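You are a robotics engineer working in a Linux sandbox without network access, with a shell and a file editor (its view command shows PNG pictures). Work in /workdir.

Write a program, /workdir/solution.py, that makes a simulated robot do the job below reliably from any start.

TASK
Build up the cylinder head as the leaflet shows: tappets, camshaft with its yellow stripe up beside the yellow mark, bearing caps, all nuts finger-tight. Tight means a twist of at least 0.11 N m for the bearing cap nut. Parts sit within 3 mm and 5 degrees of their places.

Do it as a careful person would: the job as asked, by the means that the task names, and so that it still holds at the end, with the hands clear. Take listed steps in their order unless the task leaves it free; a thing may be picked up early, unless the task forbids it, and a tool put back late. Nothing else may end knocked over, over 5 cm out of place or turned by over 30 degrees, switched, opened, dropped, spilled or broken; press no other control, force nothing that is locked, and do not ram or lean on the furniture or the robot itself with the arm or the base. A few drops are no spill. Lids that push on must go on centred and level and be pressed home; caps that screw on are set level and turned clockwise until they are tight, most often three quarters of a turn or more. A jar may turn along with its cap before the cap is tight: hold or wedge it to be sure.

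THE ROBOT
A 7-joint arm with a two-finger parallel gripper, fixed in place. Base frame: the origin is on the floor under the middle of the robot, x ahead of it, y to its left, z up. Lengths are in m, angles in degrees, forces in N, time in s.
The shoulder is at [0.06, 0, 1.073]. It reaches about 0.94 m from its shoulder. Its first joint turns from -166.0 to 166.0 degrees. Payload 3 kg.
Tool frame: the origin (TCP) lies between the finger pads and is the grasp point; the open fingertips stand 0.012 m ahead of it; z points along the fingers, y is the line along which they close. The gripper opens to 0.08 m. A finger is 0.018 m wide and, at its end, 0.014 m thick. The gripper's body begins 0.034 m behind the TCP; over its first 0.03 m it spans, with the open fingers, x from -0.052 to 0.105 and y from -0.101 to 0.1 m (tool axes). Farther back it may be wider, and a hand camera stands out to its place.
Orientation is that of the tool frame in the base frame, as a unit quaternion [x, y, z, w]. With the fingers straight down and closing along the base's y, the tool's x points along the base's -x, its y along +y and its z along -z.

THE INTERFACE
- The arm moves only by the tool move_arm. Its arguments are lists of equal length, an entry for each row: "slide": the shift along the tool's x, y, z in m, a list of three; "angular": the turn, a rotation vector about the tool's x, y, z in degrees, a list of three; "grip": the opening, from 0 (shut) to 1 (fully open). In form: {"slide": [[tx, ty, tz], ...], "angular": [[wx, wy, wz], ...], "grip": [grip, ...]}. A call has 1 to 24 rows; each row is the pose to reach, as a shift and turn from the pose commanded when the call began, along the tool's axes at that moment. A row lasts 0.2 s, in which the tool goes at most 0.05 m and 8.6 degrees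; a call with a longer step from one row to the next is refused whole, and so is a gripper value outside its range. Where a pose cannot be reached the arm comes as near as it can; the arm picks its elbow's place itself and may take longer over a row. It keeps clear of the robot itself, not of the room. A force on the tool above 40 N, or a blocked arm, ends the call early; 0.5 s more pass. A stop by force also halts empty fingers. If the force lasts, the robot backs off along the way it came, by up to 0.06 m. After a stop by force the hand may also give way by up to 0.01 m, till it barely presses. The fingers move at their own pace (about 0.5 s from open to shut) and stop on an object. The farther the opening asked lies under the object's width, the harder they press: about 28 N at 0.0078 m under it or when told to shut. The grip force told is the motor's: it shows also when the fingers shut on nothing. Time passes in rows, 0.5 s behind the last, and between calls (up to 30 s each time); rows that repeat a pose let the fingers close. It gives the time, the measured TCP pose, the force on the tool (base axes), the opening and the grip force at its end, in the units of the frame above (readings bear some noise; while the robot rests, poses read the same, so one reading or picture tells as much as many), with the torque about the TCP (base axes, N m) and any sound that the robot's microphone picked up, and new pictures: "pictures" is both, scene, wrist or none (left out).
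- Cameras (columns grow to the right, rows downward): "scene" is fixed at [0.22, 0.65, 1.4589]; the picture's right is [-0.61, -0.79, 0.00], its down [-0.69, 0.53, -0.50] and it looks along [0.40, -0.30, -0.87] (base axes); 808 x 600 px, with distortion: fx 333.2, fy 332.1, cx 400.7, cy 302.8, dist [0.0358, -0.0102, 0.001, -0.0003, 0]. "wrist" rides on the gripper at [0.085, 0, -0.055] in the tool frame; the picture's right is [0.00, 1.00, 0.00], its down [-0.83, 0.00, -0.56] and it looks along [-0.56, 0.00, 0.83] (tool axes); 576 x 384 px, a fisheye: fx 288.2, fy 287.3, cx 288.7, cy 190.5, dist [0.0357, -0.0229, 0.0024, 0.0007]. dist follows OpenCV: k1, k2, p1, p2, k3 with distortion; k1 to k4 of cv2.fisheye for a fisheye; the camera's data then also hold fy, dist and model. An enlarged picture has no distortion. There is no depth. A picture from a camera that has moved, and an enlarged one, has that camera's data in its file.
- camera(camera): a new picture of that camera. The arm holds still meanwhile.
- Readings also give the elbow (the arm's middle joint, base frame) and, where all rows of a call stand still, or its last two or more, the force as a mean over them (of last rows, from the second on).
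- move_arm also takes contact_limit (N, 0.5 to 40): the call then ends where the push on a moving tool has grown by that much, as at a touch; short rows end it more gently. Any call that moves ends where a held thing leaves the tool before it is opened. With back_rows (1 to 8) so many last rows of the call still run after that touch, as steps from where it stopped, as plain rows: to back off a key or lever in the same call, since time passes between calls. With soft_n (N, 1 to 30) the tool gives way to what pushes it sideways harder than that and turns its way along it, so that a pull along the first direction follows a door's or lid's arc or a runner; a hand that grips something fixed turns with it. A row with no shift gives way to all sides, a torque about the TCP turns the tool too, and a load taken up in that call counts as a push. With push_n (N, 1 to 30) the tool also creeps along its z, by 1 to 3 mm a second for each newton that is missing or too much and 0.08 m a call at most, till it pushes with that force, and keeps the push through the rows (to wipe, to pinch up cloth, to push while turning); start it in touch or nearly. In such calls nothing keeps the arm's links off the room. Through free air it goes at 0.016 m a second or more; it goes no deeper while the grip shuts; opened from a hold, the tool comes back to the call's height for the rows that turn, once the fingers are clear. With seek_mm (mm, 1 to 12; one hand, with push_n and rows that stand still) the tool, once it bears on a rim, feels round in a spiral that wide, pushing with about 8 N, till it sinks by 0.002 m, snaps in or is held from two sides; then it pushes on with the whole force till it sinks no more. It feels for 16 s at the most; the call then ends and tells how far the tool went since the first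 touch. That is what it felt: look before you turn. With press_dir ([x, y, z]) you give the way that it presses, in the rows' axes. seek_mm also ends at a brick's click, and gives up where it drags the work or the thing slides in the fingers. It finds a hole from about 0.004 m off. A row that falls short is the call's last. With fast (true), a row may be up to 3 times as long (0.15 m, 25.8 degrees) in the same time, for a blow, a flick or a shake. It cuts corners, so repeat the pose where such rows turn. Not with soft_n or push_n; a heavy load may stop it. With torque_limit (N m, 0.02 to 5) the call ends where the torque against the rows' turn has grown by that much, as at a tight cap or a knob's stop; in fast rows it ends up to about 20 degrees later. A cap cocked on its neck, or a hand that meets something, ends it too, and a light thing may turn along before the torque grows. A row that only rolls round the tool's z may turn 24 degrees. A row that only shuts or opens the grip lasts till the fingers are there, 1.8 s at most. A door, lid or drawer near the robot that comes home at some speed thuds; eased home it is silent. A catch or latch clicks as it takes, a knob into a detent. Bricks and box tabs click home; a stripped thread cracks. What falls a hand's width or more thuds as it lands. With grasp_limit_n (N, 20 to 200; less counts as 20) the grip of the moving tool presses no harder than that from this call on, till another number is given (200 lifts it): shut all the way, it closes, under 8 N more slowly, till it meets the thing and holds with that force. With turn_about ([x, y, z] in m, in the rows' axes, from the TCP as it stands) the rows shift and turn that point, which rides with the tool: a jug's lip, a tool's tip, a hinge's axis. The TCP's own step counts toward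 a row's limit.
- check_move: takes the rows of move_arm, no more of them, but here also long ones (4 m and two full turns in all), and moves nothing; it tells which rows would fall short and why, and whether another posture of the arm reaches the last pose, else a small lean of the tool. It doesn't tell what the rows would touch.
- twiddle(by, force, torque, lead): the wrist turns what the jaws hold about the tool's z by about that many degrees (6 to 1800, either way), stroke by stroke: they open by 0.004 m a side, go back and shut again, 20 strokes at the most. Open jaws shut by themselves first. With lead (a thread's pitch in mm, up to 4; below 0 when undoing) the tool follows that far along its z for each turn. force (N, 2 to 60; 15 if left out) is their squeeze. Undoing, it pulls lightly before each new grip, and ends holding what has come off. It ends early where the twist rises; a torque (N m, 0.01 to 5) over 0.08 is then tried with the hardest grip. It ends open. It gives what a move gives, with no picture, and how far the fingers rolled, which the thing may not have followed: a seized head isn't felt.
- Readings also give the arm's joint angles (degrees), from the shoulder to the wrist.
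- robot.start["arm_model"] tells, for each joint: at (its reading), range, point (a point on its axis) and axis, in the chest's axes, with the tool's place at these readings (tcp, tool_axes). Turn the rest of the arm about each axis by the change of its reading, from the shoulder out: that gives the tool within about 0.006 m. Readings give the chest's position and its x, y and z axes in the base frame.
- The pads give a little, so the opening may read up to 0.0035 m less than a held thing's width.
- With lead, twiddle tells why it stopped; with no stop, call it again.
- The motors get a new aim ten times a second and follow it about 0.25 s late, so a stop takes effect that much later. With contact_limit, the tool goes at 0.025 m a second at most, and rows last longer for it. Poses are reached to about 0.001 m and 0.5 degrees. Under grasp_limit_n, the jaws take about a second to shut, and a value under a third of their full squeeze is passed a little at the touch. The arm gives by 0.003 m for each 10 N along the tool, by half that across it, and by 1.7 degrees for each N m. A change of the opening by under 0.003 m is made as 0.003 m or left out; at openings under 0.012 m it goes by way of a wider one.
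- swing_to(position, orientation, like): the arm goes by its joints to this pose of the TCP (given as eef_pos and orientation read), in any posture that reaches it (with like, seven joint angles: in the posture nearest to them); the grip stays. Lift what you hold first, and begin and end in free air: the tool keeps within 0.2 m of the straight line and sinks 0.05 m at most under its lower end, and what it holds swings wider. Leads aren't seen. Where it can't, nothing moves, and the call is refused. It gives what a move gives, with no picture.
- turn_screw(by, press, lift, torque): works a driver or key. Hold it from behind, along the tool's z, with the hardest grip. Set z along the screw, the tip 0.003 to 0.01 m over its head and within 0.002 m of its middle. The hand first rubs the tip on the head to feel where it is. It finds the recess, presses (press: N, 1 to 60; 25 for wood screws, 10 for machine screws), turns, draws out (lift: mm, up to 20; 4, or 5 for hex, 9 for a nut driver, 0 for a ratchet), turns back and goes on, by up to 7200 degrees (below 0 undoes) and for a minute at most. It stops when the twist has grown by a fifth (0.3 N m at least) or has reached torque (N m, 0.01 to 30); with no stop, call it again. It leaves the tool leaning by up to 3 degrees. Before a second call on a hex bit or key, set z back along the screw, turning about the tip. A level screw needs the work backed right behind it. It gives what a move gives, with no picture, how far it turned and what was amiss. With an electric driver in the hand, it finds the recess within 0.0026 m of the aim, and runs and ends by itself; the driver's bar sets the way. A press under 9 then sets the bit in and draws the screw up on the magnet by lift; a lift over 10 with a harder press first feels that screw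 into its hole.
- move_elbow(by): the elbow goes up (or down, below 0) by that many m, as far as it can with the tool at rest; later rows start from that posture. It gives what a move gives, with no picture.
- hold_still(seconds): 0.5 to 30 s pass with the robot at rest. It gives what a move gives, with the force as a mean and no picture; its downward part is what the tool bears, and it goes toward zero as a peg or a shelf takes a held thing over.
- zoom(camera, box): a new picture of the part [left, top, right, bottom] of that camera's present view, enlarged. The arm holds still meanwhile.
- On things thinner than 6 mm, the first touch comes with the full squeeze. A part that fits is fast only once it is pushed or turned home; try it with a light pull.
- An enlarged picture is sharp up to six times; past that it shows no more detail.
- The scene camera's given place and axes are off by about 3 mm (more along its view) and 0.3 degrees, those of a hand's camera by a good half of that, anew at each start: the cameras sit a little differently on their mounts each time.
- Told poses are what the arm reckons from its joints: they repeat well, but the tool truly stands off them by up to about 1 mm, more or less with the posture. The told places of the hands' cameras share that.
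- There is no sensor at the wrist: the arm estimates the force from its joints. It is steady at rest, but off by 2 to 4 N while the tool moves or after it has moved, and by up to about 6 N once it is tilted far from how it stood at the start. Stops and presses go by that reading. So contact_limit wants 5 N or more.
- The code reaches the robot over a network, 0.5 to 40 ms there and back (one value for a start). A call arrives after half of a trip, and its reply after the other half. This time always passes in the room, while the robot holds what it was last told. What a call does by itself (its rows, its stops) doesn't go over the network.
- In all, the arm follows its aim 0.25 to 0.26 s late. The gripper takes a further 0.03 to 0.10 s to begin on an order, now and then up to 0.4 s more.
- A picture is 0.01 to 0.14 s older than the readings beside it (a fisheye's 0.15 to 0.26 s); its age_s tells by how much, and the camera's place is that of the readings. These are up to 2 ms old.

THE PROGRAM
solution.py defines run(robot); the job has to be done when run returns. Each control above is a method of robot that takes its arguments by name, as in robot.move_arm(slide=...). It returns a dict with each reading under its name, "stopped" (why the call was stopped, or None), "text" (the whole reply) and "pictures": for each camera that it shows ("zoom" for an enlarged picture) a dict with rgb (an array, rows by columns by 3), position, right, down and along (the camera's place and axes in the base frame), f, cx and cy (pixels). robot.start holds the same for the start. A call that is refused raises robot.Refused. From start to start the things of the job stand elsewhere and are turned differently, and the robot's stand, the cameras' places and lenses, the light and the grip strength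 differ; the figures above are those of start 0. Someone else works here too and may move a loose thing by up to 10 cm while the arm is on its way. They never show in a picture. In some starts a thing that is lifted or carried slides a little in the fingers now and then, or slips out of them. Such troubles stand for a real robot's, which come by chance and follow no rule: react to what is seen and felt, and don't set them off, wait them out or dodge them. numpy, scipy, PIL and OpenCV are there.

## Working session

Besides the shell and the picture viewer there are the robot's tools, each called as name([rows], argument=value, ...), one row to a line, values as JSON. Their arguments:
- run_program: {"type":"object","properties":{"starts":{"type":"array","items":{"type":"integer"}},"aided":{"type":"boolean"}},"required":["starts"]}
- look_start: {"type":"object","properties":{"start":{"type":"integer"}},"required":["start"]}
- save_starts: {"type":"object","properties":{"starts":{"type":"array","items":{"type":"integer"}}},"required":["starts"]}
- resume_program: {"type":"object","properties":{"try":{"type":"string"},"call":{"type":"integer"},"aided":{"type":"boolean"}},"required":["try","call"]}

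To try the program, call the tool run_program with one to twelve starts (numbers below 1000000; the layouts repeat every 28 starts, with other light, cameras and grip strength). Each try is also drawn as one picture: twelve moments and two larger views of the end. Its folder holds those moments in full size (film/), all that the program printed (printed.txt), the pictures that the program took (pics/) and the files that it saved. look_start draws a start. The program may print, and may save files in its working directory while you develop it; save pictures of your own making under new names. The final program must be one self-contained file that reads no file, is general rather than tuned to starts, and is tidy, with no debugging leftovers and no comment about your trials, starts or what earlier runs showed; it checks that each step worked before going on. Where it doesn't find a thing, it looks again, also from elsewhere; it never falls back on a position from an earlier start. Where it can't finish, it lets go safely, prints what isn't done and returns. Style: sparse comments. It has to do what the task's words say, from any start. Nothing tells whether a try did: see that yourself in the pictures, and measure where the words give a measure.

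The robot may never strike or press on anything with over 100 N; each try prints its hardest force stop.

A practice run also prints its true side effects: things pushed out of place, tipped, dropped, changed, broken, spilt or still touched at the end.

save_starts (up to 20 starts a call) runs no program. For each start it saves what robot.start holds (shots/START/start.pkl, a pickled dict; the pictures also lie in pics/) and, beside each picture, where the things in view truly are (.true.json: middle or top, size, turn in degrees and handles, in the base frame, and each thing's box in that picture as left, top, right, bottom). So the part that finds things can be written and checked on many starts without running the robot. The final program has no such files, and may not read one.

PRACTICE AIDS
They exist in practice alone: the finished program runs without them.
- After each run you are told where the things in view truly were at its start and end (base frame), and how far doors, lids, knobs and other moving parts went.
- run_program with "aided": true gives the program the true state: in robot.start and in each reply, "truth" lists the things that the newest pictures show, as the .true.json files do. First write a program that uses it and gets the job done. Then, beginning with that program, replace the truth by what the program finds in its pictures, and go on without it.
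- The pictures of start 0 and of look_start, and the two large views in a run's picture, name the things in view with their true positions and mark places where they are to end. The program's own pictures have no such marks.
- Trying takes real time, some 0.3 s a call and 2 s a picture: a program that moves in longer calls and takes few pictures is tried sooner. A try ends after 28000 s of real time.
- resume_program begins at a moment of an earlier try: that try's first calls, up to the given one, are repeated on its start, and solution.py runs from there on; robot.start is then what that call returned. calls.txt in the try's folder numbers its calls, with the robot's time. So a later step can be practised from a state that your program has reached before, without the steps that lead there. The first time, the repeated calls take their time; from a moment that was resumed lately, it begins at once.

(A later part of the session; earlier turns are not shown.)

```bash
cd /workdir && cut -c1-190 runs/017_start6/log.txt | grep -v "zoom\|camera"; ls runs/017_start6/pics | tr '\n' ' '
```

```text
[2 5s]   mv 24  [0.0524, 0.5955, 1.0767] F [0.3, -2.0, -0.3] Mz 0.23 w 0.08 0.0 j7 -66.6 elb 1.37  
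[3 7s]   mv 4  [0.0281, 0.5999, 1.0779] F [0.7, -3.1, 0.5] Mz 0.25 w 0.08 0.1 j7 -70.7 elb 1.37  
[5 10s]   mv 12  [0.3036, 0.5492, 1.0781] F [-0.6, -2.0, 1.3] Mz 0.29 w 0.08 0.0 j7 -72.1 elb 1.37  
[7 12s]   mv 12  [0.5258, 0.3791, 1.0789] F [-0.2, -0.8, -0.9] Mz 0.07 w 0.08 0.1 j7 -73.7 elb 1.37  
[9 15s]   mv 12  [0.647, 0.1253, 1.0787] F [0.9, -2.6, -0.1] Mz 0.02 w 0.08 0.0 j7 -75.5 elb 1.37  
[11 18s]   mv 12  [0.6393, -0.155, 1.0787] F [1.2, -1.0, 3.3] Mz 0.04 w 0.08 0.1 j7 -76.7 elb 1.37  
[13 21s]   mv 12  [0.506, -0.4014, 1.0789] F [1.2, -1.1, 1.0] Mz -0.06 w 0.08 0.1 j7 -78.3 elb 1.37  
[15 28s]   mv 24  [0.4684, 0.3936, 1.0487] F [-1.3, -3.0, 3.0] Mz -0.04 w 0.08 0.1 j7 0.2 elb 1.33  
[16 29s]   mv 3  [0.4694, 0.3935, 1.032] F [-0.6, -0.5, 2.6] Mz 0.11 w 0.08 0.1 j7 -0.1 elb 1.32  
[17 29s] fit head [446.8, 375.5, 818.4] yaw -45.02 tilt 0.0 moved [0.8, -0.5, -0.1] [0.0, 0.0, -0.0] share 0.95 
[17 29s] fit head [446.8, 375.5, 818.3] yaw -45.02 tilt 0.0 moved [0.8, -0.5, 5.8] [0.0, 0.0, -0.0] share 0.94 
[17 29s] fit head [446.8, 375.4, 818.3] yaw 134.98 tilt 0.0 moved [0.8, -0.6, -0.2] [0.0, 0.0, -0.0] share 0.37 
[17 29s] fit head [446.9, 375.5, 818.3] yaw -45.02 tilt 0.0 moved [0.9, -0.5, -6.2] [0.0, 0.0, -0.0] share 0.95 
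[18 32s]   mv 13  [0.4336, 0.3854, 0.9163] F [-1.5, -2.4, -0.3] Mz 0.0 w 0.08 0.1 j7 80.4 elb 1.37  
[20 36s]   mv 15  [0.4708, 0.408, 0.9248] F [-1.7, -3.2, -0.9] Mz -0.04 w 0.08 0.0 j7 -5.8 elb 1.28  
[22 39s]   mv 15  [0.462, 0.3653, 0.916] F [-0.9, -1.4, -0.1] Mz 0.11 w 0.08 0.1 j7 -98.2 elb 1.37  
[24 43s]   mv 14  [0.4278, 0.3492, 0.9269] F [1.4, -0.4, -1.3] Mz 0.18 w 0.08 0.0 j7 -203.5 elb 1.38  
[25 43s] fit head [445.5, 376.5, 823.6] yaw -44.83 tilt 0.0 moved [-1.3, 1.0, 5.2] [0.0, 0.0, 0.2] share ([1.01, -0.93, -5.03], [-0.21, 0.11, -0.19]) 
[25 43s] fit head [445.6, 376.4, 823.5] yaw -44.84 tilt 0.0 moved [0.2, -0.2, -0.1] [0.0, 0.0, -0.0] share 0.8 
[26 54s]   mv 24  [0.2799, 0.5796, 0.9873] F [0.4, -2.2, 1.6] Mz 0.08 w 0.08 0.1 j7 9.2 elb 1.3  
[27 55s]   mv 1  [0.28, 0.5795, 0.9872] F [0.5, -2.2, 1.7] Mz 0.07 w 0.08 0.0 j7 9.2 elb 1.3  
[28 55s] fit large tappet [321.5, 564.6, 756.0] yaw 0.00 tilt 0.0 moved [0.0, -0.1, 0.0] [0.0, 0.0, 0.0] share 0.71 err [-1.5, 1.6, -1.0] yaw 3.0 true tilt 0
[28 55s] fit large tappet [315.2, 663.4, 756.0] yaw 0.00 tilt 0.0 moved [-0.3, -0.3, 0.0] [0.0, 0.0, 0.0] share 0.8 err [-1.8, 1.4, -1.0] yaw 3.0 true tilt 0
[28 55s] fit large tappet [222.2, 564.1, 756.0] yaw 0.00 tilt 0.0 moved [1.2, -0.6, 0.0] [0.0, 0.0, 0.0] share 0.77 err [-1.8, 1.1, -1.0] yaw 3.0 true tilt 0
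[28 55s] fit large tappet [274.2, 431.8, 752.0] yaw 0.00 tilt 0.0 moved [0.8, 0.6, 0.0] [0.0, 0.0, 0.0] share 0.13 err [-48.8, -131.2, -5.0] yaw 3.0 true tilt 0
[28 55s] fit large tappet [507.0, 589.5, 752.0] yaw 0.00 tilt 0.0 moved [1.1, 0.8, 0.0] [0.0, 0.0, 0.0] share 0.28 err [184.0, 26.5, -5.0] yaw 3.0 true tilt 0
[28 55s] fit large tappet [439.4, 499.0, 752.0] yaw 0.00 tilt 0.0 moved [-0.6, 0.3, 0.0] [0.0, 0.0, 0.0] share 0.55 err [116.4, -64.0, -5.0] yaw 3.0 true tilt 0
[28 55s] fit large tappet [90.8, 505.8, 752.0] yaw 0.00 tilt 0.0 moved [0.3, -0.4, 0.0] [0.0, 0.0, 0.0] share 0.06 err [-133.2, -57.2, -5.0] yaw 3.0 true tilt 0
[28 55s] fit large tappet [296.0, 413.6, 752.0] yaw 0.00 tilt 0.0 moved [-0.0, 1.9, 0.0] [0.0, 0.0, 0.0] share 0.75 err [-27.0, -149.4, -5.0] yaw 3.0 true tilt 0
[28 55s] fit small tappet [367.9, 614.5, 756.0] yaw 0.00 tilt 0.0 moved [-0.0, 0.3, 0.0] [0.0, 0.0, 0.0] share 0.77 err [-1.1, 1.5, -1.0] yaw 3.0 true tilt 0
[28 55s] fit small tappet [268.8, 613.9, 756.0] yaw 0.00 tilt 0.0 moved [-0.1, -0.3, 0.0] [0.0, 0.0, 0.0] share 0.83 err [-1.2, 0.9, -1.0] yaw 3.0 true tilt 0
[28 55s] fit small tappet [275.0, 514.8, 756.0] yaw 0.00 tilt 0.0 moved [0.1, -0.4, 0.0] [0.0, 0.0, 0.0] share 0.89 err [-1.0, 0.8, -1.0] yaw 3.0 true tilt 0
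[28 55s] fit small tappet [365.7, 523.7, 756.0] yaw 0.00 tilt 0.0 moved [0.8, 1.0, 0.0] [0.0, 0.0, 0.0] share 0.3 err [-3.3, -89.3, -1.0] yaw 3.0 true tilt 0
[28 55s] fit small tappet [306.1, 455.0, 756.0] yaw 0.00 tilt 0.0 moved [-0.3, -0.2, 0.0] [0.0, 0.0, 0.0] share 0.26 err [30.1, -59.0, -1.0] yaw 3.0 true tilt 0
[28 55s] fit bearing cap [331.3, 554.0, 753.0] yaw 60.68 tilt 0.0 moved [0.9, -0.2, 0.0] [0.0, 0.0, 0.7] share 0.27 err [-375.7, 302.0, -1.0] yaw -56.3 true tilt 0
[28 55s] fit bearing cap [311.0, 680.2, 753.0] yaw 170.17 tilt 0.0 moved [0.0, 0.0, 0.0] [0.0, 0.0, 0.2] share 0.39 err [-396.0, 428.2, -1.0] yaw 53.2 true tilt 0
[28 55s] fit bearing cap [214.7, 552.7, 753.0] yaw 129.97 tilt 0.0 moved [-0.2, -0.0, 0.0] [0.0, 0.0, -0.0] share 0.24 err [-492.3, 300.7, -1.0] yaw 13.0 true tilt 0
[28 55s] fit bearing cap [280.5, 430.6, 749.0] yaw 38.90 tilt 0.0 moved [1.1, -0.6, 0.0] [0.0, 0.0, -1.1] share 0.25 err [-426.5, 178.6, -5.0] yaw -78.1 true tilt 0
[28 55s] fit bearing cap [519.2, 596.3, 749.0] yaw 130.43 tilt 0.0 moved [1.3, 0.1, 0.0] [0.0, 0.0, 0.4] share 0.28 err [-187.8, 344.3, -5.0] yaw 13.4 true tilt 0
[28 55s] fit bearing cap [440.2, 509.1, 749.0] yaw 56.44 tilt 0.0 moved [0.2, -1.6, 0.0] [0.0, 0.0, -3.6] share 0.65 err [-266.8, 257.1, -5.0] yaw -60.6 true tilt 0
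[28 55s] fit bearing cap [88.4, 498.9, 749.0] yaw 109.46 tilt 0.0 moved [1.0, 0.2, 0.0] [0.0, 0.0, -0.5] share 0.04 err [-618.6, 246.9, -5.0] yaw -7.5 true tilt 0
[28 55s] fit bearing cap [314.0, 409.1, 749.0] yaw 62.11 tilt 0.0 moved [-0.0, 0.4, 0.0] [0.0, 0.0, 2.1] share 0.51 err [-393.0, 157.1, -5.0] yaw -54.9 true tilt 0
[29 65s]   mv 19  [-0.169, 0.3727, 0.9864] F [-0.6, -1.2, 1.4] Mz 0.13 w 0.08 0.1 j7 6.0 elb 1.38  
[30 65s] fit large tappet [-122.8, 170.3, 756.0] yaw 0.00 tilt 0.0 moved [0.0, -0.1, 0.0] [0.0, 0.0, 0.0] share 0.27 err [-346.8, -392.7, -1.0] yaw 3.0 true tilt 0
[30 65s] fit large tappet [-70.4, 202.3, 756.0] yaw 0.00 tilt 0.0 moved [-0.0, -1.0, 0.0] [0.0, 0.0, 0.0] share 0.05 err [-294.4, -360.7, -1.0] yaw 3.0 true tilt 0
[30 65s] fit large tappet [-140.3, 531.5, 752.0] yaw 0.00 tilt 0.0 moved [0.6, -0.4, 0.0] [0.0, 0.0, 0.0] share 0.35 err [-364.3, -31.5, -5.0] yaw 3.0 true tilt 0
[30 65s] fit large tappet [-217.9, 136.9, 752.0] yaw 0.00 tilt 0.0 moved [-0.5, 1.0, 0.0] [0.0, 0.0, 0.0] share 0.23 err [-441.9, -426.1, -5.0] yaw 3.0 true tilt 0
[30 65s] fit large tappet [-347.8, 321.6, 752.0] yaw 0.00 tilt 0.0 moved [0.1, -0.3, 0.0] [0.0, 0.0, 0.0] share 0.0 err [-571.8, -241.4, -5.0] yaw 3.0 true tilt 0
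[30 65s] fit large tappet [-45.8, 258.1, 752.0] yaw 0.00 tilt 0.0 moved [0.6, -0.8, 0.0] [0.0, 0.0, 0.0] share 0.49 err [-269.8, -304.9, -5.0] yaw 3.0 true tilt 0
[30 65s] fit large tappet [-350.6, 438.8, 752.0] yaw 0.00 tilt 0.0 moved [0.3, -0.0, 0.0] [0.0, 0.0, 0.0] share 0.05 err [-574.6, -124.2, -5.0] yaw 3.0 true tilt 0
[30 65s] fit large tappet [-209.9, 526.5, 752.0] yaw 0.00 tilt 0.0 moved [-0.1, 0.6, 0.0] [0.0, 0.0, 0.0] share 0.13 err [-433.9, -36.5, -5.0] yaw 3.0 true tilt 0
[30 65s] fit large tappet [-152.8, 256.4, 752.0] yaw 0.00 tilt 0.0 moved [1.5, 0.6, 0.0] [0.0, 0.0, 0.0] share 0.38 err [-376.8, -306.6, -5.0] yaw 3.0 true tilt 0
[30 65s] fit small tappet [-22.1, 228.2, 752.0] yaw 0.00 tilt 0.0 moved [0.3, 0.8, 0.0] [0.0, 0.0, 0.0] share 0.11 err [-298.1, -285.8, -5.0] yaw 3.0 true tilt 0
[30 65s] fit small tappet [-205.4, 514.6, 752.0] yaw 0.00 tilt 0.0 moved [-0.1, -0.7, 0.0] [0.0, 0.0, 0.0] share 0.41 err [-481.4, 0.6, -5.0] yaw 3.0 true tilt 0
[30 65s] fit small tappet [-141.2, 510.7, 752.0] yaw 0.00 tilt 0.0 moved [-0.3, -6.2, 0.0] [0.0, 0.0, 0.0] share 0.3 err [-417.2, -3.3, -5.0] yaw 3.0 true tilt 0
[30 65s] fit small tappet [-93.4, 239.1, 756.0] yaw 0.00 tilt 0.0 moved [-0.5, -0.3, 0.0] [0.0, 0.0, 0.0] share 0.26 err [-369.4, -274.9, -1.0] yaw 3.0 true tilt 0
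[30 65s] fit small tappet [-180.9, 220.4, 752.0] yaw 0.00 tilt 0.0 moved [0.5, 0.5, 0.0] [0.0, 0.0, 0.0] share 0.43 err [-456.9, -293.6, -5.0] yaw 3.0 true tilt 0
[30 65s] fit small tappet [-190.8, 122.3, 752.0] yaw 0.00 tilt 0.0 moved [1.1, 1.4, 0.0] [0.0, 0.0, 0.0] share 0.22 err [-466.8, -391.7, -5.0] yaw 3.0 true tilt 0
[30 65s] fit small tappet [-152.5, 162.3, 752.0] yaw 0.00 tilt 0.0 moved [0.4, 2.4, 0.0] [0.0, 0.0, 0.0] share 0.22 err [-428.5, -351.7, -5.0] yaw 3.0 true tilt 0
[30 65s] fit small tappet [-114.7, 496.7, 752.0] yaw 0.00 tilt 0.0 moved [0.7, -0.7, 0.0] [0.0, 0.0, 0.0] share 0.39 err [-390.7, -17.3, -5.0] yaw 3.0 true tilt 0
[30 65s] fit small tappet [-148.4, 175.3, 756.0] yaw 0.00 tilt 0.0 moved [-0.0, 0.5, 0.0] [0.0, 0.0, 0.0] share 0.29 err [-424.4, -338.7, -1.0] yaw 3.0 true tilt 0
[30 65s] fit bearing cap [-130.1, 164.9, 753.0] yaw 4.83 tilt 0.0 moved [0.3, -0.9, 0.0] [0.0, 0.0, 4.8] share 0.44 err [-837.1, -87.1, -1.0] yaw 67.8 true tilt 0
[30 65s] fit bearing cap [-82.6, 212.4, 753.0] yaw 97.77 tilt 0.0 moved [-0.2, 0.0, 0.0] [0.0, 0.0, -2.2] share 0.09 err [-789.6, -39.6, -1.0] yaw -19.2 true tilt 0
[30 65s] fit bearing cap [-148.6, 553.4, 749.0] yaw -0.21 tilt 0.0 moved [-0.2, 0.5, 0.0] [0.0, 0.0, -0.2] share 0.3 err [-855.6, 301.4, -5.0] yaw 62.8 true tilt 0
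[30 65s] fit bearing cap [-359.8, 305.3, 749.0] yaw 29.28 tilt 0.0 moved [0.0, -0.0, 0.0] [0.0, 0.0, -0.7] share 0.01 err [-1066.8, 53.3, -5.0] yaw -87.7 true tilt 0
[30 65s] fit bearing cap [-211.2, 134.1, 749.0] yaw 164.40 tilt 0.0 moved [-1.3, -0.3, 0.0] [0.0, 0.0, -5.6] share 0.53 err [-918.2, -117.9, -5.0] yaw 47.4 true tilt 0
[30 65s] fit bearing cap [-344.7, 428.9, 749.0] yaw 50.39 tilt 0.0 moved [0.1, 0.6, 0.0] [0.0, 0.0, 0.4] share 0.07 err [-1051.7, 176.9, -5.0] yaw -66.6 true tilt 0
[30 65s] fit bearing cap [-56.4, 262.7, 749.0] yaw 41.71 tilt 0.0 moved [0.5, -0.6, 0.0] [0.0, 0.0, 1.7] share 0.32 err [-763.4, 10.7, -5.0] yaw -75.3 true tilt 0
[30 65s] fit bearing cap [-232.3, 521.1, 749.0] yaw 21.79 tilt 0.0 moved [0.1, -0.3, 0.0] [0.0, 0.0, 1.8] share 0.52 err [-939.3, 269.1, -5.0] yaw 84.8 true tilt 0
[30 65s] fit bearing cap [-156.9, 269.5, 749.0] yaw 161.91 tilt 0.0 moved [0.4, 0.1, 0.0] [0.0, 0.0, 1.9] share 0.42 err [-863.9, 17.5, -5.0] yaw 44.9 true tilt 0
[31 75s]   mv 24  [0.5004, 0.3714, 0.9879] F [-0.1, -0.5, 1.9] Mz -0.12 w 0.08 0.1 j7 5.2 elb 1.31  
[32 77s]   mv 10  [0.6556, 0.1635, 0.9875] F [-1.1, -2.4, 0.3] Mz -0.18 w 0.08 0.0 j7 2.3 elb 1.27  
[33 77s] fit large tappet [770.0, 321.3, 752.0] yaw 0.00 tilt 0.0 moved [-1.2, -0.1, 0.0] [0.0, 0.0, 0.0] share 0.22 err [447.0, -241.7, -5.0] yaw 3.0 true tilt 0
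[33 77s] fit large tappet [513.2, -57.9, 752.0] yaw 0.00 tilt 0.0 moved [0.0, 0.3, 0.0] [0.0, 0.0, 0.0] share 0.11 err [190.2, -620.9, -5.0] yaw 3.0 true tilt 0
[33 77s] fit large tappet [696.5, 255.7, 756.0] yaw 0.00 tilt 0.0 moved [0.4, 0.3, 0.0] [0.0, 0.0, 0.0] share 0.28 err [373.5, -307.3, -1.0] yaw 3.0 true tilt 0
[33 77s] fit large tappet [740.3, 142.5, 756.0] yaw 0.00 tilt 0.0 moved [0.7, -0.3, 0.0] [0.0, 0.0, 0.0] share 0.32 err [417.3, -420.5, -1.0] yaw 3.0 true tilt 0
[33 77s] fit large tappet [713.2, 199.3, 756.0] yaw 0.00 tilt 0.0 moved [0.6, -0.5, 0.0] [0.0, 0.0, 0.0] share 0.43 err [390.2, -363.7, -1.0] yaw 3.0 true tilt 0
[33 77s] fit large tappet [443.5, 280.5, 752.0] yaw 0.00 tilt 0.0 moved [0.8, -0.4, 0.0] [0.0, 0.0, 0.0] share 0.39 err [120.5, -282.5, -5.0] yaw 3.0 true tilt 0
[33 77s] fit large tappet [439.9, 220.0, 752.0] yaw 0.00 tilt 0.0 moved [0.3, -0.8, 0.0] [0.0, 0.0, 0.0] share 0.21 err [116.9, -343.0, -5.0] yaw 3.0 true tilt 0
[33 77s] fit large tappet [484.4, 36.5, 752.0] yaw 0.00 tilt 0.0 moved [-0.3, 0.2, 0.0] [0.0, 0.0, 0.0] share 0.1 err [161.4, -526.5, -5.0] yaw 3.0 true tilt 0
[33 77s] fit large tappet [588.0, -25.4, 752.0] yaw 0.00 tilt 0.0 moved [-0.2, -0.3, 0.0] [0.0, 0.0, 0.0] share 0.06 err [265.0, -588.4, -5.0] yaw 3.0 true tilt 0
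[33 77s] fit bearing cap [778.5, 313.4, 753.0] yaw 62.22 tilt 0.0 moved [-0.1, -0.5, 0.0] [0.0, 0.0, 2.2] share 0.32 err [71.5, 61.4, -1.0] yaw -54.8 true tilt 0
[33 77s] fit bearing cap [510.4, -50.2, 749.0] yaw 45.26 tilt 0.0 moved [-1.3, 0.5, 0.0] [0.0, 0.0, -4.7] share 0.22 err [-242.6, -204.2, -5.0] yaw -70.7 true tilt 0
[33 77s] fit bearing cap [706.3, 253.7, 753.0] yaw 117.61 tilt 0.0 moved [-0.3, -0.2, 0.0] [0.0, 0.0, -2.4] share 0.8 err [-0.7, 1.7, -1.0] yaw 0.6 true tilt 0
[33 77s] fit bearing cap [752.1, 155.4, 753.0] yaw 115.73 tilt 0.0 moved [0.5, -0.9, 0.0] [0.0, 0.0, -4.3] share 0.76 err [-0.9, 1.4, -1.0] yaw -0.3 true tilt 0
[33 77s] fit bearing cap [729.2, 204.5, 753.0] yaw 112.25 tilt 0.0 moved [0.1, 0.1, 0.0] [0.0, 0.0, 2.2] share 0.89 err [-0.8, 1.5, -1.0] yaw 0.2 true tilt 0
[33 77s] fit bearing cap [439.7, 274.0, 749.0] yaw 48.42 tilt 0.0 moved [1.5, 0.6, 0.0] [0.0, 0.0, -1.6] share 0.47 err [-267.3, 22.0, -5.0] yaw -68.6 true tilt 0
[33 77s] fit bearing cap [446.6, 221.4, 749.0] yaw 50.49 tilt 0.0 moved [1.0, -0.9, 0.0] [0.0, 0.0, 0.5] share 0.24 err [-260.4, -30.6, -5.0] yaw -66.5 true tilt 0
[33 77s] fit bearing cap [495.1, 32.4, 749.0] yaw 110.34 tilt 0.0 moved [1.4, 0.6, 0.0] [0.0, 0.0, 0.3] share 0.13 err [-257.9, -121.6, -5.0] yaw -5.7 true tilt 0
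[33 77s] fit bearing cap [589.8, -30.7, 749.0] yaw -1.75 tilt 0.0 moved [0.2, 0.4, 0.0] [0.0, 0.0, -1.7] share 0.09 err [-163.2, -184.7, -5.0] yaw 62.3 true tilt 0
[33 77s] fit nut [679.3, 121.5, 748.5] yaw -1.82 tilt 0.0 moved [0.2, -0.4, 0.0] [0.0, 0.0, -1.8] share 0.75 err [-0.7, 0.5, -0.5] yaw -0.8 true tilt 0
[33 77s] fit nut [633.9, 100.2, 748.5] yaw 12.53 tilt 0.0 moved [-0.2, 0.4, 0.0] [0.0, 0.0, 2.5] share 0.67 err [-1.1, 0.2, -0.5] yaw 4.5 true tilt 0
[33 77s] fit nut [633.6, 219.5, 748.5] yaw 24.18 tilt 0.0 moved [-0.6, -0.3, 0.0] [0.0, 0.0, -5.8] share 0.78 err [-1.4, 0.5, -0.5] yaw -0.8 true tilt 0
[33 77s] fit nut [656.6, 170.3, 748.5] yaw 41.92 tilt 0.0 moved [-0.1, 0.4, 0.0] [0.0, 0.0, 1.9] share 0.79 err [-1.4, 0.3, -0.5] yaw -0.1 true tilt 0
[33 77s] fit nut [588.1, 198.3, 748.5] yaw 32.24 tilt 0.0 moved [0.0, 0.4, 0.0] [0.0, 0.0, 2.2] share 0.76 err [-1.9, 0.3, -0.5] yaw -1.8 true tilt 0
[33 77s] fit nut [610.9, 149.1, 748.5] yaw 52.02 tilt 0.0 moved [0.3, 0.3, 0.0] [0.0, 0.0, 2.0] share 0.65 err [-1.1, 0.1, -0.5] yaw 1.0 true tilt 0
000_scene.json 000_scene.png 000_wrist.json 000_wrist.png 001_wrist.json 001_wrist.png 005_wrist.json 005_wrist.png 007_wrist.json 007_wrist.png 010_wrist.json 010_wrist.png 012_wrist.json 012_wrist.png 015_wrist.json 015_wrist.png 017_wrist.json 017_wrist.png 021_zoom.json 021_zoom.png 023_zoom.json 023_zoom.png 026_zoom.json 026_zoom.png 028_zoom.json 028_zoom.png 031_zoom.json 031_zoom.png 035_zoom.json 035_zoom.png 038_zoom.json 038_zoom.png 042_zoom.json 042_zoom.png 
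```

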